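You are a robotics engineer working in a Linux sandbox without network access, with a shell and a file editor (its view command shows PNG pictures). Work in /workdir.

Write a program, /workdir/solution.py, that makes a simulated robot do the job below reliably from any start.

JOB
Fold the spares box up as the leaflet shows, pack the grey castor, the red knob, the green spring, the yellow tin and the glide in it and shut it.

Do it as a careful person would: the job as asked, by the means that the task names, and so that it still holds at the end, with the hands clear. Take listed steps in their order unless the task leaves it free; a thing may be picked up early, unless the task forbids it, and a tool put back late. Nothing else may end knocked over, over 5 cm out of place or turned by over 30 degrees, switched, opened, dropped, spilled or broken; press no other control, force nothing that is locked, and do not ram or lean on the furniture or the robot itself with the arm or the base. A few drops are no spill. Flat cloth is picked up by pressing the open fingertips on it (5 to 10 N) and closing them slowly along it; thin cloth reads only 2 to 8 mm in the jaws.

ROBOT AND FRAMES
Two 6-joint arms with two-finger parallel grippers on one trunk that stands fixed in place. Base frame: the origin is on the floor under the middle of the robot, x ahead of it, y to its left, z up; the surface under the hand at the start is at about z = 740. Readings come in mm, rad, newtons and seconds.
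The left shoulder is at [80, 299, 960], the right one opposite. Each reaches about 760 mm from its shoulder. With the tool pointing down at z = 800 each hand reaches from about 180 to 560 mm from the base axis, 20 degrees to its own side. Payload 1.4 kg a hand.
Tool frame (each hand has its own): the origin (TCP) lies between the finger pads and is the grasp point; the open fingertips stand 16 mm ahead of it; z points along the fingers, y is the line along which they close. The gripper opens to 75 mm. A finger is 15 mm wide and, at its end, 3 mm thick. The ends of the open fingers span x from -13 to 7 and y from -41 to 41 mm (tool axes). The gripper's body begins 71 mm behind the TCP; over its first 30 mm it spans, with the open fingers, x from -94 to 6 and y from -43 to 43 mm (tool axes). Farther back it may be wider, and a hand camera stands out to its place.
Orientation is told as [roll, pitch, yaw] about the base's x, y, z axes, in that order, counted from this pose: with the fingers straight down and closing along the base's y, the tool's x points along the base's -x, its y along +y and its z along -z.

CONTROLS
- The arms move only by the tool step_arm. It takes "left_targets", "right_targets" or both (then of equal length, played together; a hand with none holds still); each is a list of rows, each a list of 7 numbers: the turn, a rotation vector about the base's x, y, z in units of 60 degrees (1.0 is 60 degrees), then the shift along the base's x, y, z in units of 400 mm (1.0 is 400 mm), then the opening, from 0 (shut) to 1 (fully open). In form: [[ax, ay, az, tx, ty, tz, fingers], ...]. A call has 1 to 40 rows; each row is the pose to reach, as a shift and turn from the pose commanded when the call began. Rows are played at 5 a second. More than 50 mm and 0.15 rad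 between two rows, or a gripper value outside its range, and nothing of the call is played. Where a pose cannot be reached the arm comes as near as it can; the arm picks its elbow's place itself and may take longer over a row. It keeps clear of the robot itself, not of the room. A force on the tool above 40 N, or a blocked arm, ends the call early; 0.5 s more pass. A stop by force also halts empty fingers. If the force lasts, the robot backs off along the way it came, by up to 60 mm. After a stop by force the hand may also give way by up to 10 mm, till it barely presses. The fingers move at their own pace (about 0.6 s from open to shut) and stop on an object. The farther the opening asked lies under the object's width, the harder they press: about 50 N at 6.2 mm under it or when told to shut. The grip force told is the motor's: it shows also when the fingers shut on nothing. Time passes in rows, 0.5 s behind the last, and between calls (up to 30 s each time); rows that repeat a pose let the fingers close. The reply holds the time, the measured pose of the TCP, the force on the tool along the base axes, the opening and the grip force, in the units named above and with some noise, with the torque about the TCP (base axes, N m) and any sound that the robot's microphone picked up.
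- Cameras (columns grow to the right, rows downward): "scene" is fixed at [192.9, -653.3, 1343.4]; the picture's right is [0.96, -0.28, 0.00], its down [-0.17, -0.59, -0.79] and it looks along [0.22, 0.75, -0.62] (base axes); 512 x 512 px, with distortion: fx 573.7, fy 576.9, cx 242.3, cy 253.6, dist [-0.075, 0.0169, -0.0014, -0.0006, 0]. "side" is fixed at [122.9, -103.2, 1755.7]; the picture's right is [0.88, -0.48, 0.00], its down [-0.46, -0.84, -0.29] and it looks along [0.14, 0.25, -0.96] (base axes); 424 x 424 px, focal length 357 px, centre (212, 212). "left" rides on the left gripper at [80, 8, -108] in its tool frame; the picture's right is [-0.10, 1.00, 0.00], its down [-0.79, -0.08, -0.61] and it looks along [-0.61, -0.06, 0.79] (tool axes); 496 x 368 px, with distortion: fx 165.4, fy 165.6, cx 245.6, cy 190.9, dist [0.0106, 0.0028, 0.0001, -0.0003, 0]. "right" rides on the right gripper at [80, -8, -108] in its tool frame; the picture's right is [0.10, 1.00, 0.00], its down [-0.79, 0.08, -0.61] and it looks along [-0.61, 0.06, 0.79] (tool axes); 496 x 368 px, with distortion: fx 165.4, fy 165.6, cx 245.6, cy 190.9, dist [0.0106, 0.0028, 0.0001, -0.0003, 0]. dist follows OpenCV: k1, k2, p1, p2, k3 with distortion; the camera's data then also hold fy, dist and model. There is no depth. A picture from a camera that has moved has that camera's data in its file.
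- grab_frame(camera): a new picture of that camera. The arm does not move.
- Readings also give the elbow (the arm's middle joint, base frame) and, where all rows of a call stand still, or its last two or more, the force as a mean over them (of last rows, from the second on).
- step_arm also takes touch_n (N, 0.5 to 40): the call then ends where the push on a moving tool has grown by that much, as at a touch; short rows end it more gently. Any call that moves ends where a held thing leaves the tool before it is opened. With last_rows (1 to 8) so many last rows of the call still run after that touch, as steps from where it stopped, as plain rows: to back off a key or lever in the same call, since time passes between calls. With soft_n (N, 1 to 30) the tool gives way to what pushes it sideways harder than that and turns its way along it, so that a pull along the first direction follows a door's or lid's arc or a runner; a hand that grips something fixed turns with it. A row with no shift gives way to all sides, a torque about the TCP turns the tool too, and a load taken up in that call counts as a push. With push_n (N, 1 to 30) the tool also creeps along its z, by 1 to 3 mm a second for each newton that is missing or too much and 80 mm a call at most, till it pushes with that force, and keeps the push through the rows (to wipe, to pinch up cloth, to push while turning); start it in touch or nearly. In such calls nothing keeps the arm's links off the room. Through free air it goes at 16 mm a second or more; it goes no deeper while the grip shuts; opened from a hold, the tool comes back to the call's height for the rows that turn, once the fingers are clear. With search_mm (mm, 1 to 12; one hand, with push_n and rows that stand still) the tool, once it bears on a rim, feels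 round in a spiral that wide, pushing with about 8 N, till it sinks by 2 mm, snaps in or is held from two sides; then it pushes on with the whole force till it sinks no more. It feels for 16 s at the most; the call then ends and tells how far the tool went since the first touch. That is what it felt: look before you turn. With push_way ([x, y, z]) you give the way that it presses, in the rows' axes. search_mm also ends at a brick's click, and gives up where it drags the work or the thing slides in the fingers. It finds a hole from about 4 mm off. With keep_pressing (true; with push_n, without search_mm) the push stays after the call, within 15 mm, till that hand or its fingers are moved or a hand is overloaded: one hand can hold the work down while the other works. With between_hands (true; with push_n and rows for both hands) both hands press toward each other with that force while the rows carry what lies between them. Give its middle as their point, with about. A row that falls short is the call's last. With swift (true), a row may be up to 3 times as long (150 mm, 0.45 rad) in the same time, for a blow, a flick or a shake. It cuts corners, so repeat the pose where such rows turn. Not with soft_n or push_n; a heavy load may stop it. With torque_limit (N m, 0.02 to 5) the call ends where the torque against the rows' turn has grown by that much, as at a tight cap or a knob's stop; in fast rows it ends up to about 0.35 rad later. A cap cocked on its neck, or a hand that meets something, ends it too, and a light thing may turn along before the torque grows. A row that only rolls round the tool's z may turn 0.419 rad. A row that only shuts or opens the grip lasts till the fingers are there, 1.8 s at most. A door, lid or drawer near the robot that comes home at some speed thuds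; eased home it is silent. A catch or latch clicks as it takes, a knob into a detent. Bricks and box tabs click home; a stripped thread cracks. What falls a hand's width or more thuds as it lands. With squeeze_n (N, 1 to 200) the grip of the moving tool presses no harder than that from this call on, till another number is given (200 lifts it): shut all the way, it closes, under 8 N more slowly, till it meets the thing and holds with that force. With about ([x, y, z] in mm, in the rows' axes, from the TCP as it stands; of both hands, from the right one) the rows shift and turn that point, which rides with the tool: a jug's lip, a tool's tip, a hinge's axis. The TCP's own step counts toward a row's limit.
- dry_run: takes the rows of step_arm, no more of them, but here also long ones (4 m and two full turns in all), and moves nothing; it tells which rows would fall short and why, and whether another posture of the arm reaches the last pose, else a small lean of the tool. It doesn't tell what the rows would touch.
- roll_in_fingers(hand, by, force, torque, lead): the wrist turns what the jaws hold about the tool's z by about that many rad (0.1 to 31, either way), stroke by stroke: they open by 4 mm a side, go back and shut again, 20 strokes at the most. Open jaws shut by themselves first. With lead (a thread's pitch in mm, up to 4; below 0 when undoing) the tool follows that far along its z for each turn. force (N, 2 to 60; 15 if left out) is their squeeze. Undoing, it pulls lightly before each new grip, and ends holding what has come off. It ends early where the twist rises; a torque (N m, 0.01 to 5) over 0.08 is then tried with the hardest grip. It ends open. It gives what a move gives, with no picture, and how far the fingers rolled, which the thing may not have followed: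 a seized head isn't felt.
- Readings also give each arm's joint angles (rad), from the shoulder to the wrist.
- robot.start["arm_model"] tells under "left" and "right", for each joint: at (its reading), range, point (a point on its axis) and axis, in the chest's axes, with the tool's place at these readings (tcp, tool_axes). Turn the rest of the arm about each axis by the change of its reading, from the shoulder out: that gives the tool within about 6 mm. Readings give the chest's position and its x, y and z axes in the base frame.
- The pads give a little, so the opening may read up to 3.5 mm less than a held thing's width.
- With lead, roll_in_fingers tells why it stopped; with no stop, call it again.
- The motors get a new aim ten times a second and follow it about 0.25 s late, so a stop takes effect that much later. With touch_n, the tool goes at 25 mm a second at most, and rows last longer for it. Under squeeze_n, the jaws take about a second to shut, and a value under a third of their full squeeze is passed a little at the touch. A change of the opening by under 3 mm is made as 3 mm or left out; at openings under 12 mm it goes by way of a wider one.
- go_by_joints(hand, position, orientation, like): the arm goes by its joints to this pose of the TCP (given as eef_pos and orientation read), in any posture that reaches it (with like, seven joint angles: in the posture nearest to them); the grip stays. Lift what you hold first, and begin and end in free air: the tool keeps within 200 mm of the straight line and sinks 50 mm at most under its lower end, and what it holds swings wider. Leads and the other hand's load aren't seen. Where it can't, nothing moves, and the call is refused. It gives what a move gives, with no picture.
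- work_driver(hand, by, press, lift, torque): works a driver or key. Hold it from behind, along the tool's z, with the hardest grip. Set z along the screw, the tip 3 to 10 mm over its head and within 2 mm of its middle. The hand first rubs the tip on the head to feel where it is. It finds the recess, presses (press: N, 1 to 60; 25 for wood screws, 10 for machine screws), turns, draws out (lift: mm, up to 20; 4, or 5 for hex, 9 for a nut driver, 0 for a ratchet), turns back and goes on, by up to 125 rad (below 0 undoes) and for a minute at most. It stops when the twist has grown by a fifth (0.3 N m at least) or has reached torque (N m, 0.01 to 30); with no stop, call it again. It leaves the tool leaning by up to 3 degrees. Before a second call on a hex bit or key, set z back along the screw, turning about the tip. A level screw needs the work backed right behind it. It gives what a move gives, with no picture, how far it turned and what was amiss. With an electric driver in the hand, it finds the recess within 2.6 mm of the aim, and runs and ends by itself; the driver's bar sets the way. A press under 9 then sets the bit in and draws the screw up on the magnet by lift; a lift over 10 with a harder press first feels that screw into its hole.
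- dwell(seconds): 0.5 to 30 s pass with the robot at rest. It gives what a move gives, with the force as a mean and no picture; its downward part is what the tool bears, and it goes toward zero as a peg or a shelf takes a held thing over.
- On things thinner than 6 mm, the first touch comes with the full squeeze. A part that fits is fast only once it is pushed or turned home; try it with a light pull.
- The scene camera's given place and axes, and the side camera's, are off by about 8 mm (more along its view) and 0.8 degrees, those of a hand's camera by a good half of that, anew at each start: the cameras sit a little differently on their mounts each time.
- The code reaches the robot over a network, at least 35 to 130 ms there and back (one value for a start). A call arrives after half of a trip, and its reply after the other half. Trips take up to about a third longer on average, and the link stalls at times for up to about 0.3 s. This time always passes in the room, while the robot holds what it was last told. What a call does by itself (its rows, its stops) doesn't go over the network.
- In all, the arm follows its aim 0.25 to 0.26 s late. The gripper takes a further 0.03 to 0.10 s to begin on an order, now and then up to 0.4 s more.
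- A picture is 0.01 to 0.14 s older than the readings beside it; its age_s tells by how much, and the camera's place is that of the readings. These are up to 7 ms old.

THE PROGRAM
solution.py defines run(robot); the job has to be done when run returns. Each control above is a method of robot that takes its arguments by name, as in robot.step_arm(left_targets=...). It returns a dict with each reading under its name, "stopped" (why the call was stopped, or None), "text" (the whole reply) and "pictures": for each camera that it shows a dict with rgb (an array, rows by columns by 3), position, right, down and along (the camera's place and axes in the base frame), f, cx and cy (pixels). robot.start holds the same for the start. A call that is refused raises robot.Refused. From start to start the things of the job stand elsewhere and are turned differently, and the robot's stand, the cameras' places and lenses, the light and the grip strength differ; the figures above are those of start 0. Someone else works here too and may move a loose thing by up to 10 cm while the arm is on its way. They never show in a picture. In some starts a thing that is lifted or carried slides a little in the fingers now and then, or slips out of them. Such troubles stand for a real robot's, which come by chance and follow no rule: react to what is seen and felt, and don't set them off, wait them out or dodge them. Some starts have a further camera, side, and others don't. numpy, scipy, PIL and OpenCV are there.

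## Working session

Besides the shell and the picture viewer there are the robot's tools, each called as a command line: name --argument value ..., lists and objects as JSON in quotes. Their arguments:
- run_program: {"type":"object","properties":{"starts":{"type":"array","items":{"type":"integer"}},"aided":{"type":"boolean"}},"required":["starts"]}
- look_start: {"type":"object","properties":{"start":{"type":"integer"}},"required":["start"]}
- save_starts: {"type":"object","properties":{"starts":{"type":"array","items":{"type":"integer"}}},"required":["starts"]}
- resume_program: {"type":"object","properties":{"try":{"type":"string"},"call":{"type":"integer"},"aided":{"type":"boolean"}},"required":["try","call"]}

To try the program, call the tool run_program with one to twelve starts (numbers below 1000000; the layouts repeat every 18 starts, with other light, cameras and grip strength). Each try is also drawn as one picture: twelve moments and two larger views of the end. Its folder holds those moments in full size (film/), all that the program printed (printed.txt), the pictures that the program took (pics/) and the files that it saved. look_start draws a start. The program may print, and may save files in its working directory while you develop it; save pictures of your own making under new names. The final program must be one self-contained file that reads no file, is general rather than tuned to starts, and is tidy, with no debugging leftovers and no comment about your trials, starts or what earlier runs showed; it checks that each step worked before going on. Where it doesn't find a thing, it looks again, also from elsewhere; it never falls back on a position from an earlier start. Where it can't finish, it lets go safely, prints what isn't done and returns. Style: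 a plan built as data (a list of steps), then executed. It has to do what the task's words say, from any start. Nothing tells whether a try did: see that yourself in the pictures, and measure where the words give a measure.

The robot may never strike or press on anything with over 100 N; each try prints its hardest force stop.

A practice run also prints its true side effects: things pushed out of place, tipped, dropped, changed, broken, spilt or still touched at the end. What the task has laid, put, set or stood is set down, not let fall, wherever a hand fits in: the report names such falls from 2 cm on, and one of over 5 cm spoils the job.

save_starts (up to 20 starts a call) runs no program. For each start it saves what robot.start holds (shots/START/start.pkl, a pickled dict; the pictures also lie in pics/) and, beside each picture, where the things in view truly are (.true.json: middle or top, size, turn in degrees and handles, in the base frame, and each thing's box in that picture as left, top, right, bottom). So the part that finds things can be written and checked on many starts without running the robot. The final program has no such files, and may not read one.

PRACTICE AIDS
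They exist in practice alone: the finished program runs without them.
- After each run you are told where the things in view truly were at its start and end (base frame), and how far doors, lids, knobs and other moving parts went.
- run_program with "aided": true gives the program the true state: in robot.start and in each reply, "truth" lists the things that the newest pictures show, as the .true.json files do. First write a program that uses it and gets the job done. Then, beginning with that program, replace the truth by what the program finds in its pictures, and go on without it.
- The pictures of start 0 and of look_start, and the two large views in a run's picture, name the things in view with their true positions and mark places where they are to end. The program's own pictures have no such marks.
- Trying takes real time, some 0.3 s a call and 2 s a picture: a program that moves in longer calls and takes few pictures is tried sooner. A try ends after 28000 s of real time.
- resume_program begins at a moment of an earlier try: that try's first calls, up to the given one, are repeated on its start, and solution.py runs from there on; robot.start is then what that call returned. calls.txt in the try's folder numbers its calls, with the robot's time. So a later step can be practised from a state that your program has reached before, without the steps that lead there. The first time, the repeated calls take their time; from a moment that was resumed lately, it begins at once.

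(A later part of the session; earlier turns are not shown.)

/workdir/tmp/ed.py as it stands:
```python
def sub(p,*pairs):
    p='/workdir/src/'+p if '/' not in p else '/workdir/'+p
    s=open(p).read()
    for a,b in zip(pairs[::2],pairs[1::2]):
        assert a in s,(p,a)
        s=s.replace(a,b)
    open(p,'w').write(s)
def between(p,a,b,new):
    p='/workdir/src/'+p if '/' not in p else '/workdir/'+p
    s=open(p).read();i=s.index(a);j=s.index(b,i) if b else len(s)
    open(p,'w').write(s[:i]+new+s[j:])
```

```bash
cd /workdir && cat src/e_find.py; cat tmp/p1.py
```

```text
from d_plan import *
# ---------------------------------------------------------------- finding things on the table

CELL = 2.0
TABLE_TOP = np.stack(np.meshgrid(np.arange(80, 860, CELL), np.arange(-640, 640, CELL), indexing='ij'), -1)
PAD = np.array([-1, 0, 7.0])
TABLE_GREY, CARD_BROWN = (1, 1, 1), (1.2, 0.98, 0.74)
LEAFLET_HALF, LEAFLET_LEAN = 210, rad(30)
LEAFLET = np.array([[-np.cos(LEAFLET_LEAN), 0, np.sin(LEAFLET_LEAN), 0], [1, 0, 0, 200], [0, 0, 1, 270],
                    [0, 1, 0, LEAFLET_HALF], [0, -1, 0, LEAFLET_HALF]])


def square(half, cell):
    return np.stack(np.meshgrid(*[np.arange(-(half // cell), half // cell + 1) * cell] * 2, indexing='ij'), -1)


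def plan_view(lens, places, height):
    """The picture as it falls on these places of a level plane over the table, and how well each is seen."""
    points = apply(inverse(lens.pose), vec(places[..., 0], places[..., 1], TABLE + height))
    return sample(lens.image, lens.pixels(points)), lens.shows(points, 2) * (300 / np.linalg.norm(points, axis=-1)) ** 6


def overview(lenses, height):
    """The table from above, put together from several pictures, and where it was seen."""
    views = [plan_view(lens, TABLE_TOP, height) for lens in lenses]
    total = sum(weight for _, weight in views)
    return np.float32(sum(rgb * weight[..., None] for rgb, weight in views) / (total[..., None] + 1e-12)), total > 0


def paint(canvas, cell, points, eye, height, colour):
    """Fill the outline of a convex body as it falls, seen from `eye`, on a plan view centred on the origin."""
    fallen = eye + (points - eye) * (eye[2] - height) / np.maximum(eye[2] - points[:, 2:], 20)
    cv2.fillConvexPoly(canvas, cv2.convexHull(np.int32(8 * (fallen[:, 1::-1] / cell + len(canvas) // 2))), colour, shift=3)


def best_match(pairs, turns):
    """Where, and how turned, patterns gather most from their views of the table: the share and (x, y, turn)."""
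    best = -np.inf, None
    for angle in turns:
        score = 0
        for evidence, pattern in pairs:
            M = cv2.getRotationMatrix2D((len(pattern) // 2,) * 2, np.degrees(angle), 1)
            score += cv2.filter2D(np.float32(evidence[::2, ::2]), -1, cv2.warpAffine(pattern, M, pattern.shape),
                                  borderType=cv2.BORDER_CONSTANT) / abs(pattern).sum() / len(pairs)
        if score.max() > best[0]:
            best = score.max(), np.r_[TABLE_TOP[::2, ::2].reshape(-1, 2)[score.argmax()], angle]
    return best


def card_evidence(rgb, seen):
    return np.clip((0.12 - abs(warmth(rgb) - 0.25)) / 0.04, -1, 1) * (seen > 0)


def card_mask(eye, folds, cell):
    """Where the card falls on the table, seen from a point in the box frame."""
    card = np.zeros((2 * int(380 // cell) + 1,) * 2, np.float32)
    for name, frame in panel_frames(folds).items():
        paint(card, cell, apply(frame, vec(*PANELS[name].corners.T, 0)), eye, 2, 1)
    return card


def card_pattern(eye, folds):
    """The card (1) and the table round it (-1)."""
    card = card_mask(eye, folds, 2 * CELL)
    return 2 * card - cv2.dilate(card, np.ones((15, 15)))


def find_leaflet(lenses):
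    """The pose of the middle of the leaflet's foot, a bright edge of known length, or None."""
    rgb, seen = overview(lenses, 0)
    light = cv2.blur(rgb[..., 1] + rgb[..., 2] / 2, (3, 3))
    step = np.roll(light, -2, 0) / (np.roll(light, 2, 0) + 1)
    evidence = np.clip((step - 1.15) / 0.2, 0, 1) * np.roll(seen & (warmth(rgb) < 0.14), 3, 0)
    x, y = np.moveaxis(abs(square(LEAFLET_HALF + 60, 2 * CELL)), -1, 0)
    share, found = best_match([(evidence, np.float32((x < 1) * np.where(y < LEAFLET_HALF, 1, -1)))], rad(np.arange(-40, 41)))
    return flat_pose(*found) if share > 0.4 else None


def rings(*sizes):
    """Points of level circles, each given by its radius and height."""
    angles = rad(np.arange(0, 360, 18))
    return np.vstack([vec(r * np.cos(angles), r * np.sin(angles), z) for r, z in sizes])


def rod(radius, start, stop, y, z):
    return rings((radius, start), (radius, stop))[:, ::-1] + [0, y, z]


def tones(rgb):
    """Brightness and two hues, on scales where shade only adds a constant."""
    r, g, b = np.moveaxis(np.log(rgb + 0.06), -1, 0)
    return np.float32(np.stack([(r + g + b) / 3, 1.5 * (r - g), g - b], -1))


@dataclass
class Spare:
    """A part to be packed: its coloured convex pieces, painted in this order, and where it lies."""
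    pieces: list
    balls: list               # (x, y, radius) of upright cylinders that hold it
    grip_height: float
    width: float
    period: float = 0.0       # the turn in degrees after which it looks the same; 0 if it is round
    grips: tuple = ()         # the hand's yaws on it that give a good hold, if it is not round
    pose: np.ndarray = None

    def __post_init__(self):
        self.grips = (*self.grips, *np.add(self.grips, 180))
        self.balls = np.array(self.balls, float)
        self.top = max(points[:, 2].max() for points, _ in self.pieces)

    def grasp(self, yaw, lean):
        return place(spin(2, rad(yaw)) @ hand(0, lean), self.grip_height * UP, PAD)

    def distance(self, points):
        x, y, z = beyond(points, moved(np.eye(3, 4), self.pose))
        beside = np.min([np.sqrt((x - a) ** 2 + (y - b) ** 2) - radius for a, b, radius in self.balls], 0)
        return np.sqrt(np.maximum(beside, 0) ** 2 + np.maximum(z - self.top, 0) ** 2)

    def match(self, lens, near, reach, floor=0.0, cell=1.25):
        """How well, and at which pose, the part fits a picture within `reach` of a place."""
        places = near + square(reach + 55, cell)
        rgb, seen = plan_view(lens, places, floor + 20)
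        if not seen.any():
            return 0.0, None
        ground = np.median(rgb[seen > 0], 0)
        view = tones(np.where(seen[..., None] > 0, rgb, ground) / ground[1])
        eye, best = lens.pose[:3, 3] - [*near, TABLE + floor], (0.0, None)
        for yaw in rad(np.arange(0, self.period, 10) if self.period else [0]):
            canvas = np.zeros(square(55, cell).shape[:2] + (3,), np.float32)
            for points, colour in self.pieces:
                paint(canvas, cell, points @ spin(2, yaw).T, eye, 20, colour)
            body = canvas[..., 0] > 0
            canvas[~body] = CARD_BROWN if floor else TABLE_GREY
            mask = cv2.dilate(np.uint8(body), cv2.getStructuringElement(cv2.MORPH_ELLIPSE, (int(16 / cell) | 1,) * 2))
            score = cv2.matchTemplate(view, cv2.blur(tones(canvas), (3, 3)), cv2.TM_CCOEFF_NORMED, mask=mask)
            score[~(abs(score) <= 1)] = 0
            if score.max() > best[0]:
                i, j = np.array(np.unravel_index(score.argmax(), score.shape)) + len(canvas) // 2
                best = score.max(), shift(0, 0, floor) @ flat_pose(*places[i, j], yaw)
        return best


def make_spares():
    dark, metal = (0.36, 0.36, 0.38), (1.15, 1.1, 0.95)
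    return {'grey castor': Spare([(rings((21, 0), (21, 40)), (0.6, 0.6, 0.6)), (rod(7.5, -10, 26, 18, 20), dark),
                                  (rod(5.5, 26, 46, 18, 20), metal), (rings((20.5, 40)), (1.15, 1.15, 1.15)),
                                  (rings((14.5, 40)), (0.5, 0.5, 0.53))],
                                 [(0, 2, 24), (22, 18, 9), (39, 18, 8)], 18, 45, 360, (-20, 0, 20, 40, 60)),
            'red knob': Spare([(rings((21.5, 0), (21.5, 32)), (1.4, 0.38, 0.33))], [(0, 0, 22)], 16, 43),
            'green spring': Spare([(rod(13.5, -18, 18, 0, 13.5), (0.3, 0.66, 0.34))], [(-7, 0, 16), (7, 0, 16)], 13, 27, 180, (-20, 0, 20)),
            'yellow tin': Spare([(rings((23.5, 0), (23.5, 22)), (1.45, 1.1, 0.3))], [(0, 0, 24)], 12, 47),
            'glide': Spare([(rings((21, 0), (21, 6), (8, 17)), dark), (rings((5, 18), (5, 40)), metal)], [(0, 0, 21)], 30, 10)}


def blobs(lenses, count=14):
    """The places on the table that stand out most, in colour or darkness, from all that lies round them."""
    rgb, seen = overview(lenses, 20)
    view = tones(rgb / np.median(rgb[seen]))
    middle = cv2.blur(view, (13, 13))
    around = [np.roll(middle, np.int32(np.round(22 * vec(np.cos(a), np.sin(a), 0)[:2])), (0, 1)) for a in rad(np.arange(0, 360, 30))]
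    contrast = np.percentile(np.linalg.norm(middle - around, axis=-1), 20, axis=0) * cv2.erode(np.uint8(seen), np.ones((15, 15)))
    peaks = contrast * (contrast == cv2.dilate(contrast, np.ones((21, 21))))
    return TABLE_TOP.reshape(-1, 2)[np.argsort(-peaks.ravel())[:count]]


def best_lens(lenses, near):
    return max(lenses, key=lambda lens: np.percentile(plan_view(lens, near + square(35, 7), 20)[1], 5))


class Finder(Hands):
    """Looking at the table."""

    FIRST_VIEWS = [((295, 300, 930), 0, 0), ((400, 200, 1020), -10, 14), ((380, 170, 960), -65, 0)]
    MORE_VIEWS = [((430, 370, 990), 0, 20), ((270, 430, 930), 45, 0), ((310, 130, 960), -20, 0)]
    CLOSE_VIEWS = [((350, 150, 880), 0, 0), ((320, 170, 840), -50, 0), ((340, 180, 825), 10, 20)]

    def views(self, views):
        """Pictures by both hands; a view is the left fingertips' place, yaw and lean, mirrored for the right."""
        lenses = []
        for point, yaw, lean in views:
            goals = {arm: place(hand(yaw * arm.side, lean), np.multiply(point, [1, arm.side, 1])) for arm in self.arms}
            ready = [arm for arm in self.arms if self.margins(self.shapes(arm, arm.joints(goals[arm]), OPEN)).min() > 0.8]
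            for arm in 2 * sorted(ready, key=lambda arm: arm.side * arm.plan[1, 3]):
                if gap(arm.plan, goals[arm])[0] > 15 or arm.opening < OPEN:
                    self.travel(arm, goals[arm], OPEN).wait(2)
                    self.play()
            lenses += map(self.picture, ready)
        return lenses

    def place_leaflet(self):
        """Find the leaflet in the first pictures, with the cameras as they are now calibrated."""
        for lens in self.first_lenses:
            lens.pose = self.belief.camera(lens, self.belief.x)
        leaflet = find_leaflet(self.first_lenses)
        self.obstacles = [] if leaflet is None else [moved(LEAFLET, leaflet)]

    def find_blank(self, lenses):
        flat = card_pattern(1e4 * UP, {})
        share, found = best_match([(card_evidence(*overview(lenses, 2)), flat)], rad(np.arange(-180, 180, 4)))
        self.belief.expect(Belief.PLACE, found, [15, 15, 0.06])
        self.belief.expect_folds(dict.fromkeys(CREASES, 0), 0.3)
        return share > 0.35 and self.fit(lenses)

    def find_spares(self, lenses, names):
        """Give each of these spares the place where it fits best; says whether all were found."""
        fits = []
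        for near in blobs(lenses):
            if all(solid_distance(vec(*near, TABLE + 10), planes) > 0 for planes in self.obstacles):
                lens, floor = best_lens(lenses, near), 2 * HALF * self.on_card(near)
                fits += [(*spare.match(lens, near, 16, floor), name) for name, spare in self.spares.items()]
        found = {}
        for score, pose, name in sorted(fits, key=lambda fit: -fit[0]):
            if score > 0.6 and name not in found and all(gap(pose, other)[0] > 25 for other in found.values()):
                found[name] = pose
        for name in names:
            self.spares[name].pose = found.get(name)
        return set(names) <= set(found)

    def on_card(self, point):
        local = apply(inverse(self.belief.box()), vec(*point, TABLE))
        return any(card_distance(local, name, frame) < 2 and frame[2, 2] > 0.9
                   for name, frame in panel_frames(self.belief.folds()).items())

    def survey(self):
        """Find the blank, the leaflet and the spares, and calibrate both arms on the blank's outline."""
        self.spares, self.obstacles, lenses = make_spares(), [], self.views(self.FIRST_VIEWS)
        if not self.find_blank(lenses):
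            lenses += self.views(self.MORE_VIEWS)
            if not self.find_blank(lenses):
                raise Trouble('the blank was not found')
        outline = apply(self.belief.box(), edge_points(panel_frames({})))
        self.first_edge, self.middle = outline[:, 0].min(), outline[:, 1].mean()
        self.first_lenses = lenses
        self.place_leaflet()
        for lens in self.views(self.CLOSE_VIEWS):
            self.fit([lens])
        self.place_leaflet()
        self.seek(list(self.spares), lenses)

    def seek(self, names, lenses):
        if not self.find_spares(lenses, names):
            more = self.views(self.MORE_VIEWS)
            self.fit(more)
            if not self.find_spares(lenses + more, names):
                raise Trouble('not found: ' + ', '.join(name for name in names if self.spares[name].pose is None))

    def likeliest(self, lenses, guesses):
        """Of these guesses at some creases and the present belief, the one that best explains where card is seen."""
        box, places, folds = self.belief.box(), square(380, CELL), self.belief.folds()
        places = apply(box, vec(places[..., 0], places[..., 1], 0))[..., :2]
        guesses = [{name: folds[name] for name in guesses[0]}, *guesses]
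        scores = 15.0 * (np.arange(len(guesses)) == 0)
        for lens in lenses:
            evidence = card_evidence(*plan_view(lens, places, 2))
            eye = apply(inverse(box), lens.pose[:3, 3])
            scores += [np.sum(evidence * card_mask(eye, folds | guess, CELL)) for guess in guesses]
        return guesses[scores.argmax()]

    def telling_views(self, arm, creases):
        """Poses of a hand, first those from which the card's outline tells most about these creases."""
        box, folds = self.belief.box(), self.belief.folds()
        x, y, z, yaw = grid(range(-160, 161, 80), range(-160, 321, 80), (120, 190), range(-135, 181, 45)).T
        poses = box @ place(hand(yaw), vec(x, y, z))
        poses = poses[(joint_room(arm.joints(poses)) > 0.15) & (poses[:, 1, 3] * arm.side > -120)]
        poses = poses[self.margins(self.shapes(arm, arm.joints(poses), 0)).min(1) > 2.5]
        frames, lens, worth = panel_frames(folds), self.sights[arm], []
        points = np.array([edge_points(panel_frames(folds | bent)) for bent in ({}, *[{c: folds[c] + 1} for c in creases])])
        for pose in poses:
            V = inverse(pose @ MOUNT[arm.name]) @ box
            index, pixels, normals = silhouette(lens, {name: V @ T for name, T in frames.items()}, 3)
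            motion = np.sum((lens.pixels(apply(V, points[1:, index])) - pixels) * normals, -1)
            worth.append(np.log(len(index) + 1) + np.sum(np.log(abs(motion).sum(1) + 0.5) / np.arange(1, len(creases) + 1)))
        return poses[np.argsort(worth)[::-1]]

    def view_box(self, creases):
        """A telling picture by each hand, while the other keeps out of the way."""
        lenses = []
        for arm in sorted(self.arms, key=lambda arm: arm.side * arm.plan[1, 3]):
            self.park(self.other(arm))
            for pose in self.telling_views(arm, creases)[:1]:
                self.travel(arm, pose, 0).wait(2)
                self.play()
                lenses.append(self.picture(arm))
        return lenses

    def inspect(self, doubts=()):
        """Look at the box with both hands: where it lies now, and which guess of each list of doubts holds."""
        creases = [name for guesses in doubts for name in guesses[0]]
        for attempt in range(2):
            lenses = self.views(self.FIRST_VIEWS[:2]) if attempt else self.view_box(creases)
            for moved_ in (False, True):
                if moved_:
                    self.find_box(lenses)
                for guesses in doubts * min(len(doubts), 2):
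                    self.belief.expect_folds(self.likeliest(lenses, guesses), 4)
                if self.fit(lenses):
                    return lenses
        raise Trouble('the box does not look as it should')

    def find_box(self, lenses):
        for spread in (40, 8):
            to_box = inverse(self.belief.box())
            pairs = [(card_evidence(*plan_view(lens, TABLE_TOP, 2)),
                      card_pattern(apply(to_box, lens.pose[:3, 3]), self.belief.folds())) for lens in lenses]
            _, found = best_match(pairs, self.belief.x[2] + rad(np.linspace(-spread, spread, 17)))
            self.belief.expect(Belief.PLACE, found, [7, 7, 0.04])
from ed import *
A,B,C,D,EF,EM,F,G,H=['/workdir/src/'+n+'.py' for n in 'a_base b_arm c_sight d_plan e_find e_move f_fold g_lid h_job'.split()]
sub(A,'import itertools\n','import itertools\nimport re\n')
# ---- arm
sub(B,'''class Arm:
''','''def rows_to(A, B):
    """The poses of the fewest rows that lead from one pose to another."""
    distance, angle = gap(A, B)
    n = int(max(distance / 48, angle / 0.145)) + 1
    return [blend(A, B, k / n) for k in range(1, n + 1)]


class Arm:
''','''        self.opening = OPEN
        self.restart()
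''','''        self.opening, self.aim = OPEN, self.told
        self.restart()
''','''        """Take the measured pose as the commanded one."""
        self.rows, self.push = [], np.zeros(6)
        self.aim = self.last_row = self.told
''','''        """Drop the queued rows and plan on from where the tool is."""
        self.rows, self.push, self.last_row = [], np.zeros(6), self.aim
''')
between(B,"        if joint_room(aim) < -0.03:","        self.last_row, self.q = T, q",'''        T = chain(self.side, np.clip(aim, LOWEST - 0.025, HIGHEST + 0.025))[2]
        self.rows += [(row, self.opening) for row in rows_to(self.last_row, T)]
''')
sub(B,'''    def rise(self, height):''','''    def targets(self):
        return [[*rotvec(T[:3, :3] @ self.aim[:3, :3].T) / rad(60), *(T[:3, 3] - self.aim[:3, 3]) / 400, opening / OPEN]
                for T, opening in self.rows[:40]]

    def played(self, count, short=(0, 0)):
        """Take rows off the queue, the last of which fell short by this distance and angle."""
        before, last = [self.aim, *[T for T, _ in self.rows]][count - 1:count + 1]
        self.aim = blend(last, before, min(1, np.max(np.divide(short, np.maximum(gap(before, last), (1, 0.02))))))
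        self.rows = self.rows[count:]

    def rise(self, height):''')
# ---- sight
sub(C,'''    def loosen(self, mm):
        self.P[self.PLACE, self.PLACE] += np.square([mm, mm, mm / 150])
''','''    def loosen(self, mm):
        """Allow for the box having been nudged, and its bent creases with it."""
        bent = self.FOLDS[abs(self.x[self.FOLDS]) > 3]
        self.P[self.PLACE, self.PLACE] += np.square([mm, mm, mm / 120])
        self.P[bent, bent] = np.maximum(self.P[bent, bent], min(0.4 * mm, 4) ** 2)
''','''returns the share of the outline that was found."""''','''returns the share of it that was found, and the camera's pose."""''',
'np.linalg.inv(self.P), np.nan','np.linalg.inv(self.P), 0.8',
"share = np.sum(abs(offset - J @ change) < tolerance) / len(index)","share = (np.sum(abs(offset - J @ change) < tolerance) + 8) / (len(index) + 10)",
'''        self.x, self.P = x, (C + C.T) / 2
        lens.pose = self.camera(lens, x)
        self.x[self.JITTER] = 0
        return share
''','''        self.x, self.P, pose = x, (C + C.T) / 2, self.camera(lens, x)
        self.x[self.JITTER] = 0
        return share, pose

    def fitted(self, lenses):
        """A copy fitted to these pictures, loosened first if that helps: the share found, the copy, the cameras' poses."""
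        fits = []
        for slack in (0, 8):
            belief = copy.deepcopy(self)
            belief.loosen(slack)
            shares, poses = zip(*map(belief.see_card, lenses))
            fits.append(((np.mean(shares) + min(shares)) / 2 - slack / 120, belief, poses))
            if fits[-1][0] > 0.75:
                break
        return max(fits, key=lambda fit: fit[0])
''')
# ---- plan
between(D,'''    def play(self, **options):''','''    def level(self):''','''    def play(self, **options):
        """Play the queued rows of both arms together, and go on past harmless hitches."""
        hitches = 0
        while any(arm.rows for arm in self.arms):
            trouble, harm = self.play_some(options)
            hitches += harm
            if hitches >= 1:
                for arm in self.arms:
                    arm.restart()
                raise Trouble(f'a move was cut short: {trouble}')

    def play_some(self, options):
        """One call of step_arm; returns what cut it short, if anything did, and how bad that is, from 0 to 1."""
        busy = [arm for arm in self.arms if arm.rows]
        for arm in busy:
            arm.rows[:1] = [(T, arm.rows[0][1]) for T in rows_to(arm.aim, arm.rows[0][0])]
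        count = max(len(arm.rows) for arm in busy)
        try:
            reply = self.call('step_arm', **{arm.name + '_targets': arm.wait(count - len(arm.rows)).targets() for arm in busy},
                              **options)
        except self.robot.Refused as refusal:
            return refusal, 1
        self.clicks += reply['text'].count('click')
        stop, shorts = reply['stopped'] or '', SHORT_ROW.findall(reply['text'])
        last = min(count, 40, *map(int, re.findall(r'in row (\\d+)', stop)), *[int(short[1]) for short in shorts])
        shorts = {name: (float(mm or 30), float(angle or 0.1)) for name, _, mm, angle in shorts}
        for arm in self.arms:
            arm.read(reply)
            if stop:
                arm.aim, arm.rows = arm.told, arm.wait(1).rows[last - 1 if arm in busy else 0:]
            elif arm in busy:
                arm.played(last, shorts.get(arm.name, (0, 0)))
        if stop:
            return stop, 0.25 if 'left the tool' in stop and not any(arm.load for arm in self.arms) else 1
        return 'out of reach', sum(0.05 + mm / 100 + angle for mm, angle in shorts.values())

''')
sub(D,'UNLIMITED = 200\n','''UNLIMITED = 200
SHORT_ROW = re.compile(r'(left|right) hand out of reach[^:]*: row (\\d+)(?:.*?short by ([\\d.]+) mm and ([\\d.]+) rad)?')
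''')
between(D,'''    def fit(self, lenses):''','''    def shapes(self''','''    def adopt(self, lenses, share, belief, poses, least=0.45):
        """Take over a fit if it found enough of the card's outline; says whether it did."""
        if share >= least:
            self.belief = belief
            for lens, pose in zip(lenses, poses):
                lens.pose = pose
            for arm in self.arms:
                arm.calibration = belief.x[Belief.ARM[arm.name]]
        return share >= least

    def fit(self, lenses):
        return self.adopt(lenses, *self.belief.fitted(lenses))

    def look(self, arm):
        """Correct the belief by a picture; only an outline that is nowhere near it is a trouble."""
        lens = self.picture(arm)
        fit = self.belief.fitted([lens])
        if not self.adopt([lens], *fit) and fit[0] < 0.3:
            raise Trouble('the box is not where it was')

''')
sub(D,'''    def choose(self, stroke, hold=None, arms=None):
        """The least cost of a stroke, its arm and option, and the other arm's option for holding meanwhile."""
''','''    def present(self, arm):
        return self.shapes(arm, arm.q, arm.width, arm.push, arm.at)

    def choose(self, stroke, hold=None, arms=None):
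        """The least cost of a stroke, its arm and option, and the other arm's option for holding meanwhile."""
''','''            if hold is None:
''','''            if hold is None:
                if arms and self.other(arm).push.any():
                    beside = self.present(self.other(arm))
                    cost += penalty((np.min([arm_gap(beside[k], shape[k]) for shape in shapes for k in (0, 1)], 0) - 5) / 8)
''',"beside, shapes = self.shapes(other, other.q, other.width, other.push, other.at), self.shapes(arm, q, opening)",
"beside, shapes = self.present(other), self.shapes(arm, q, opening)")
# ---- find
between(EF,"    return {'grey castor'","            'red knob'",'''    return {'grey castor': Spare([(rings((20.5, 0), (20.5, 40)), (0.8, 0.8, 0.8)), (rod(6.5, -5, 29, 15.5, 20), dark),
                                  (rod(5, 29, 50, 15.5, 20), metal), (rings((20, 40)), (1.15, 1.15, 1.15)),
                                  (rings((14, 40)), (0.4, 0.4, 0.42))],
                                 [(0, 1, 22), (24, 15.5, 8), (43, 15.5, 7)], 18, 44, 360, (-20, 0, 20, 40, 60)),
''')
between(EF,'''    def inspect(self, doubts=()):''','''    def find_box(self''','''    def inspect(self, doubts=()):
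        """Look at the box with both hands: where it lies now, and which guess of each list of doubts holds."""
        prior = self.belief
        for least in (0.6, 0.45):
            lenses = self.view_box([name for guesses in doubts for name in guesses[0]]) if least > 0.5 else self.views(self.FIRST_VIEWS)
            fits = []
            for lost in (False, True):
                self.belief = copy.deepcopy(prior)
                if lost:
                    self.find_box(lenses)
                for guesses in doubts * min(len(doubts), 2):
                    self.belief.expect_folds(self.likeliest(lenses, guesses), 4)
                fits.append(self.belief.fitted(lenses))
                if fits[-1][0] > 0.75:
                    break
            self.belief = prior
            if self.adopt(lenses, *max(fits, key=lambda fit: fit[0]), least):
                return
        raise Trouble('the box does not look as it should')

''')
```

```bash
cd /workdir && cat src/e_move.py
```

```text
from e_find import *
# ---------------------------------------------------------------- holding, sliding and carrying

SHUT = np.vstack([FINGER, FINGER * [1, -1, 1, 1]])
FLOOR = 2 * HALF
INSIDE = np.array([[-80, -52], [80, 63]])  # the part of the floor that wings and flap leave free
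LEANS = (-10, 5, 20, 32, 44)
HANDY = np.array([405, -15])               # where the arms get at all sides of the box


def stands_out(R, direction, depth=12):
    """How far the last `depth` mm of the shut fingers stand out from their tip in this direction."""
    near = SHUT[SHUT[:, 2] > TIP[2] - depth]
    way = times(np.swapaxes(R, -1, -2), direction)
    return np.max(way @ (near[:, :3] - TIP).T + near[:, 3], -1)


def clear(move, offset, **more):
    """A waypoint beside another, with no push."""
    return replace(move, pose=rigid(p=offset) @ move.pose, force=np.zeros(3), torque=np.zeros(3), **more)


def stations(way, step):
    """Places (x, y, yaw) of the box along a way, about `step` apart."""
    legs = [np.linspace(a, b, int(np.linalg.norm((b - a) * [1, 1, 250]) / step) + 2)[1:] for a, b in zip(way, way[1:])]
    return np.vstack([way[0], *legs])


class Mover(Finder):
    """Strokes that hold the card down, slide it, and carry the spares."""

    handling = False

    def lying(self):
        """The panels that lie on the table, or nearly."""
        return tuple(name for name, T in panel_frames(self.belief.folds()).items() if T[2, 2] > 0.9)

    def holding(self, xs, ys, best, on_wall=False, leans=(-28, 0, 28), way=()):
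        """Shut fingers press the card down at one of these places, if they can near `best`, and lead it along `way`."""
        touches = ('front', 'top', 'inner', 'flap', 'left front ear', 'right front ear') if on_wall else self.lying()

        def moves(arm, options):
            x, y, yaw, lean_x, lean_y = options.T
            R, box = hand(yaw, lean_x, lean_y), self.belief.box()
            low = FLOOR + WALL * on_wall + stands_out(R, -UP)
            over = [Move(box @ place(R, vec(x, y, low + z)), step=20, touches=touches * (z < 20)) for z in (70, 12, 0)]
            down, press = replace(over[2], force=-11 * UP, step=3, pause=1), arm.firmest(over[2].pose)
            cost = np.hypot(lean_x, lean_y) / 80 + on_wall * np.cos(rad(yaw)) ** 2 / 2
            if len(way):
                return [*over[:2], replace(down, cost=cost),
                        *[replace(down, pose=flat_pose(*to) @ inverse(box) @ down.pose, box=flat_pose(*to)) for to in way[1:]]]
            return [*over[:2], down, replace(over[2], force=vec(0, 0, -press), cost=cost + (19 - press) / 5)]

        def mismatch(options, work):
            return np.hypot(*(options[:, :2] - best(work)).T) / 80

        options, frames = grid(xs, ys, range(-135, 181, 45), (-20, 0, 20), leans), panel_frames(self.belief.folds())
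        off_card = np.min([card_distance(options[:, :3] * [1, 1, 0], name, frames[name]) for name in self.lying()], 0)
        return Stroke(options[(off_card < 2) | on_wall], moves, mismatch)

    def chosen(self, stroke, hold=None, arms=None):
        choice = self.choose(stroke, hold, arms)[1]
        if choice is None:
            raise Trouble('no room for the hands')
        return choice

    def begin(self, stroke, hold=None):
        """Choose a stroke, take hold, look from its first pose; returns the arm, its moves and the holder."""
        arm, option, held = self.chosen(stroke, hold)
        holder = self.other(arm) if hold else None
        if holder:
            first = hold.moves(holder, held)[0]
            self.travel(holder, first.pose, 0).wait(1)
            self.play()
            self.look(holder)
            *down, press = hold.moves(holder, held)
            self.follow(holder, down)
            self.play()
            self.note('hold', holder)
            holder.go(holder.pose(), press.push())
            self.play()
        else:
            self.park(self.other(arm))
        first = stroke.moves(arm, option)[0]
        self.travel(arm, first.pose, first.opening).wait(1)
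        self.play()
        self.look(arm)
        return arm, stroke.moves(arm, option), holder

    def end(self, holder):
        if holder:
            holder.rise(18)
            self.play()
        self.belief.loosen(4)

    def slide(self, way):
        """Both hands press on the card, far apart, and lead it along a way of places (x, y, yaw)."""
        front = self.holding((-35, 0, 35), (-105, -35), None, way=way)
        lid = self.holding((-35, 0, 35), (170, 215), lambda work: (0, 215), way=way)
        arm, option, held = self.chosen(front, lid)
        strokes = {arm: (front, option), self.other(arm): (lid, held)}
        for arm, (stroke, option) in strokes.items():
            self.travel(arm, stroke.moves(arm, option)[0].pose, 0).wait(1)
            self.play()
        for arm in strokes:
            self.look(arm)
        for arm, (stroke, option) in strokes.items():
            self.follow(arm, stroke.moves(arm, option)[:3])
        self.play()
        grips = {arm: inverse(self.belief.box()) @ arm.pose() for arm in strokes}
        pulls = {arm: np.zeros(2) for arm in strokes}
        for station in [*stations([self.belief.x[Belief.PLACE], *way[1:]], 10)[1:], *[way[-1]] * 3]:
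            for arm, grip in grips.items():
                arm.go(flat_pose(*station) @ grip, [*pulls[arm], -11]).wait(1)
            self.level()
            self.play()
            for arm, pull in pulls.items():
                lag = apply(arm.plan, TIP) - apply(arm.pose(), TIP)
                pull += 0.55 * np.linalg.solve(arm.softness(arm.plan)[:2, :2] + 0.3 * np.eye(2), lag[:2])
                pull /= max(np.linalg.norm(pull) / 13, 1)
                self.note('slide', arm)
        for arm in strokes:
            arm.go(arm.pose(), -9 * UP).rise(18)
        self.play()
        self.belief.expect(Belief.PLACE, way[-1], [10, 10, 0.05])
        self.inspect()

    def card_points(self, places):
        """Points round the card's panels with the box at each of these places."""
        return apply(flat_pose(*np.transpose(places))[:, None], edge_points(panel_frames(self.belief.folds()))[::5])

    def way_to(self, goal):
        """A way for the box that keeps it off the leaflet and the shelf, or None."""
        start = self.belief.x[Belief.PLACE]
        nearer = [min(start[0], goal[0]) - back for back in (0, 25)]
        for via in [[], *[[np.r_[x, start[1:]]] for x in nearer], *[[np.r_[x, start[1:]], np.r_[x, goal[1:]]] for x in nearer]]:
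            points = self.card_points(stations([start, *via, goal], 12))
            room = np.min([solid_distance(points, planes).min(1) for planes in [SHELF - [0, 0, 0, -4], *self.obstacles]], 0)
            if room[-1] > 14 and room.min() > min(room[0] - 0.5, 12):
                return [start, *via, goal]
        return None

    def near_card(self, way, wanted=30):
        """The spares on the table that the card would come close to on this way, or leave less room than wanted."""
        points = self.card_points(stations(way, 15))
        room = np.r_[np.full(len(points) - 1, 16), wanted]
        return [name for name, spare in self.spares.items()
                if name not in self.packed and (spare.distance(points).min(1) < room).any()]

    def effort(self, strokes, goal, without=()):
        """What the strokes would cost with the box at this place and these spares out of the way."""
        trial = copy.copy(self)
        trial.belief, trial.spares = copy.deepcopy(self.belief), {k: v for k, v in self.spares.items() if k not in without}
        trial.belief.x[Belief.PLACE] = goal
        return strokes(trial) + max(self.first_edge + 50 - goal[0], 0) / 20  # the base stays where table was seen

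    def make_room(self, strokes, easy):
        """Slide the box, and set spares aside, unless the strokes (a function that rates them) are easy as things lie."""
        for _ in range(3):
            cost = self.effort(strokes, self.belief.x[Belief.PLACE]) - 0.6
            if cost < easy:
                return
            self.place_leaflet()
            cost, way, blocking = self.better_place(strokes, cost, easy)
            if way is None:
                return
            for name in blocking:
                self.set_aside(name, way, self.spares[name].pose[:3, 3])
            if len(way) > 1:
                self.slide([self.belief.x[Belief.PLACE], *way[1:]])
            easy = max(easy, cost) + 0.3

    def better_place(self, strokes, cost, easy):
        """What the strokes cost at a better place for the box, the way there, and the spares that are in that way."""
        here, best, tried = self.belief.x[Belief.PLACE], (cost, None, ()), 0
        straight = np.pi * np.round(here[2] / np.pi)
        goals = grid(range(325, 446, 20), HANDY[1] + np.arange(-120, 121, 40), straight + rad([-22, -14, -7, 0, 7, 14, 22]))
        odd = (np.linalg.norm((goals - [*HANDY, straight]) / [50, 150, 0.6], axis=1)
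               + np.linalg.norm((goals - here) / [500, 500, 2], axis=1))
        ways = itertools.islice(filter(None, map(self.way_to, goals[np.argsort(odd)])), 24)
        for way, wanted in itertools.chain([([here], 30)], zip(ways, itertools.cycle([30] * 7 + [100])), [([here], 100)]):
            blocking = self.near_card(way, wanted)
            if len(way) == 1 and not blocking:
                continue
            cost, tried = self.effort(strokes, way[-1], blocking) + 0.2 * len(blocking), tried + 1
            if cost < best[0]:
                best = cost, way, blocking
            if best[0] < easy + tried / 12:
                break
        return best

    def taking(self, name):
        """A spare is gripped from above and lifted; an option is the hand's yaw on it and its lean."""
        spare = self.spares[name]

        def moves(arm, options):
            yaw, lean = options.T
            wide = min(spare.width + 36, OPEN)

            def move(height, opening, **more):
                return Move(shift(0, 0, height) @ spare.pose @ spare.grasp(yaw, lean), opening, touches=(name,), **more)

            cost = abs(lean - 10) / 50 + np.minimum(abs(np.sin(rad(yaw))) * 2, 0.8) * bool(spare.period)
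            return [move(70, OPEN, cost=cost), move(40, wide, pause=1), move(0, wide, step=8, pause=1),
                    move(0, spare.width, grip=OPEN, pause=5), move(60, spare.width, grip=OPEN, step=15)]

        return Stroke(grid(spare.grips or range(0, 360, 20), LEANS), moves)

    def setting(self, name, goals, costs):
        """A spare is set down; an option is the grasp and the number of one of these poses."""
        spare = self.spares[name]

        def moves(arm, options):
            yaw, lean, goal = options.T

            def move(height, free=0, **more):
                pose = shift(0, 0, height) @ goals[np.int32(goal)] @ spare.grasp(yaw, lean)
                return Move(pose, spare.width + free, grip=OPEN * (free == 0), touches=(name,), **more)

            return [move(75, cost=costs[np.int32(goal)]), move(12, step=12), move(0, force=-1.5 * UP, step=3, pause=2),
                    move(0, 9, pause=3), move(70, 9, step=12)]

        return Stroke(grid(spare.grips or [0], LEANS, range(len(goals))), moves)

    def plan_carry(self, name, taking, setting):
        """The arm and grasp with which a spare is taken and set down most easily, and the ways to set it down then."""
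        best, choice = np.inf, None
        for arm in self.arms:
            (takes, costs, _), (sets, set_costs, _) = (self.rate(arm, s.moves(arm, s.options)) for s in (taking, setting))
            for grasp, cost in zip(taking.options[takes], costs):
                same = (setting.options[sets, :2] == grasp * [bool(self.spares[name].period), 1]).all(1)
                if same.any() and cost + set_costs[same].min() < best:
                    best, choice = cost + set_costs[same].min(), (arm, grasp, replace(setting, options=setting.options[sets[same]]))
        if choice is None:
            raise NoRoom(f'no hand can carry the {name} there')
        return choice

    def sight(self, arm, name):
        """Look for a spare where it should be; says how far off it is."""
        spare, lens = self.spares[name], self.picture(arm)
        self.fit([lens])
        for reach in (20, 120):
            score, pose = spare.match(lens, spare.pose[:2, 3], reach, spare.pose[2, 3] - TABLE)
            others = [other.pose for other in self.spares.values() if other is not spare and other.pose is not None]
            if score > 0.66 and all(gap(pose, other)[0] > 22 for other in others):
                if spare.period:
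                    turns = [pose @ rigid(spin(2, a)) for a in rad(np.arange(0, 360, spare.period))]
                    pose = min(turns, key=lambda turned: gap(turned, spare.pose)[1])
                (distance, angle), spare.pose = gap(pose, spare.pose), pose
                return distance + 20 * angle
        raise Trouble(f'the {name} is not where it was')

    def carry(self, name, goals, costs):
        spare, taking, self.handling = self.spares[name], self.taking(name), True
        for _ in range(4):
            arm, grasp, setting = self.plan_carry(name, taking, self.setting(name, goals, costs))
            self.park(self.other(arm))
            self.travel(arm, taking.moves(arm, grasp)[0].pose, OPEN).wait(2)
            self.play()
            if self.sight(arm, name) < 9:
                break
        self.follow(arm, taking.moves(arm, grasp)[1:2])
        self.play()
        if self.sight(arm, name) > 9:
            raise Trouble(f'the {name} has moved')
        _, above, down, grip, lift = taking.moves(arm, grasp)
        self.follow(arm, [above, down])
        self.play()
        self.bear(arm, name, [grip], squeeze_n=30)
        arm.load, arm.bulk = down, 26.0
        self.bear(arm, name, [lift])
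        option = self.chosen(setting, arms=[arm])[1]
        self.travel(arm, setting.moves(arm, option)[0].pose).wait(2)
        self.bear(arm, name, [])
        self.fit([self.picture(arm)])
        moves = setting.moves(arm, option)
        self.bear(arm, name, moves[:3])
        arm.load, arm.bulk, spare.pose = None, 0.0, goals[int(option[2])]
        self.follow(arm, moves[3:])
        self.play(squeeze_n=UNLIMITED)
        self.sight(arm, name)
        self.handling = False

    def bear(self, arm, name, moves, **options):
        self.follow(arm, moves)
        self.play(**options)
        self.check_load(arm, name)

    def check_load(self, arm, name):
        if not -8 < arm.width - self.spares[name].width < 14:
            raise Trouble(f'the {name} is not in the fingers')

    def set_aside(self, name, way, near):
        """Carry a spare to a free place near this point that is well clear of the box's way."""
        spare, last = self.spares[name], way[-1]
        places = np.array([*stations(way, 15), [*HANDY, np.pi * np.round(last[2] / np.pi)]])
        before_front = apply(flat_pose(*places[-2:].T), [0, -235, 0])
        card = np.vstack([self.card_points(places).reshape(-1, 3)[::3], before_front])
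        spots = grid(np.arange(max(self.first_edge + 20, 240), 570, 20), self.middle + np.arange(-520, 521, 20), [TABLE + 10])
        room = [np.linalg.norm(spots[:, None] - card, axis=-1).min(1) - 15,
                *[solid_distance(spots, planes) - 30 for planes in self.obstacles],
                *[other.distance(spots) for other in self.spares.values() if other is not spare]]
        cost = np.linalg.norm(spots - near, axis=1) / 150 + np.exp((65 - np.min(room, 0)) / 12)
        best = np.argsort(cost)[:8]
        x, y, yaw = np.r_[tuple(np.c_[spots[best, :2], np.full(len(best), a)] for a in rad(np.arange(0, 360, 45)))].T
        self.carry(name, flat_pose(x, y, yaw), np.tile(cost[best], 8))

    def pack(self, name, slot):
        """Set a spare down in the box, as near to its slot (x, y, yaw) as the others let it lie."""
        spare, box = self.spares[name], self.belief.box()
        offsets = grid(range(-120, 121, 6), range(-90, 91, 6), range(0, 360, 30))
        x, y, yaw = (slot + offsets).T
        local = rigid(spin(2, rad(yaw)), vec(x, y, FLOOR))
        centres, radii = apply(local[:, None], spare.balls * [1, 1, 0]), spare.balls[:, 2]
        to_walls = np.minimum(centres[..., :2] - INSIDE[0], INSIDE[1] - centres[..., :2]).min(-1) + 6
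        room = np.min([to_walls, *[self.spares[other].distance(apply(box, centres)) for other in self.packed]], 0) - radii
        cost = np.hypot(*offsets.T[:2]) / 15 + np.exp((4 - room.min(1)) / 2)
        if spare.period:
            cost += 3 * np.sin(np.pi * offsets[:, 2] / spare.period) ** 2
        best = np.argsort(cost)[:200]
        try:
            self.carry(name, box @ local[best], cost[best])
        except NoRoom:
            self.set_aside(name, [self.belief.x[Belief.PLACE]], vec(box[0, 3], spare.pose[1, 3], TABLE))
            self.carry(name, box @ local[best], cost[best])
        if not self.in_box(name):
            raise Trouble(f'the {name} does not lie well in the box')
        self.packed.append(name)

    def in_box(self, name):
        spare = self.spares[name]
        centres = apply(inverse(self.belief.box()) @ spare.pose, spare.balls * [1, 1, 0])[:, :2]
        return (np.minimum(centres - INSIDE[0], INSIDE[1] + [0, 10] - centres).min(1) - spare.balls[:, 2]).min() > -6
```

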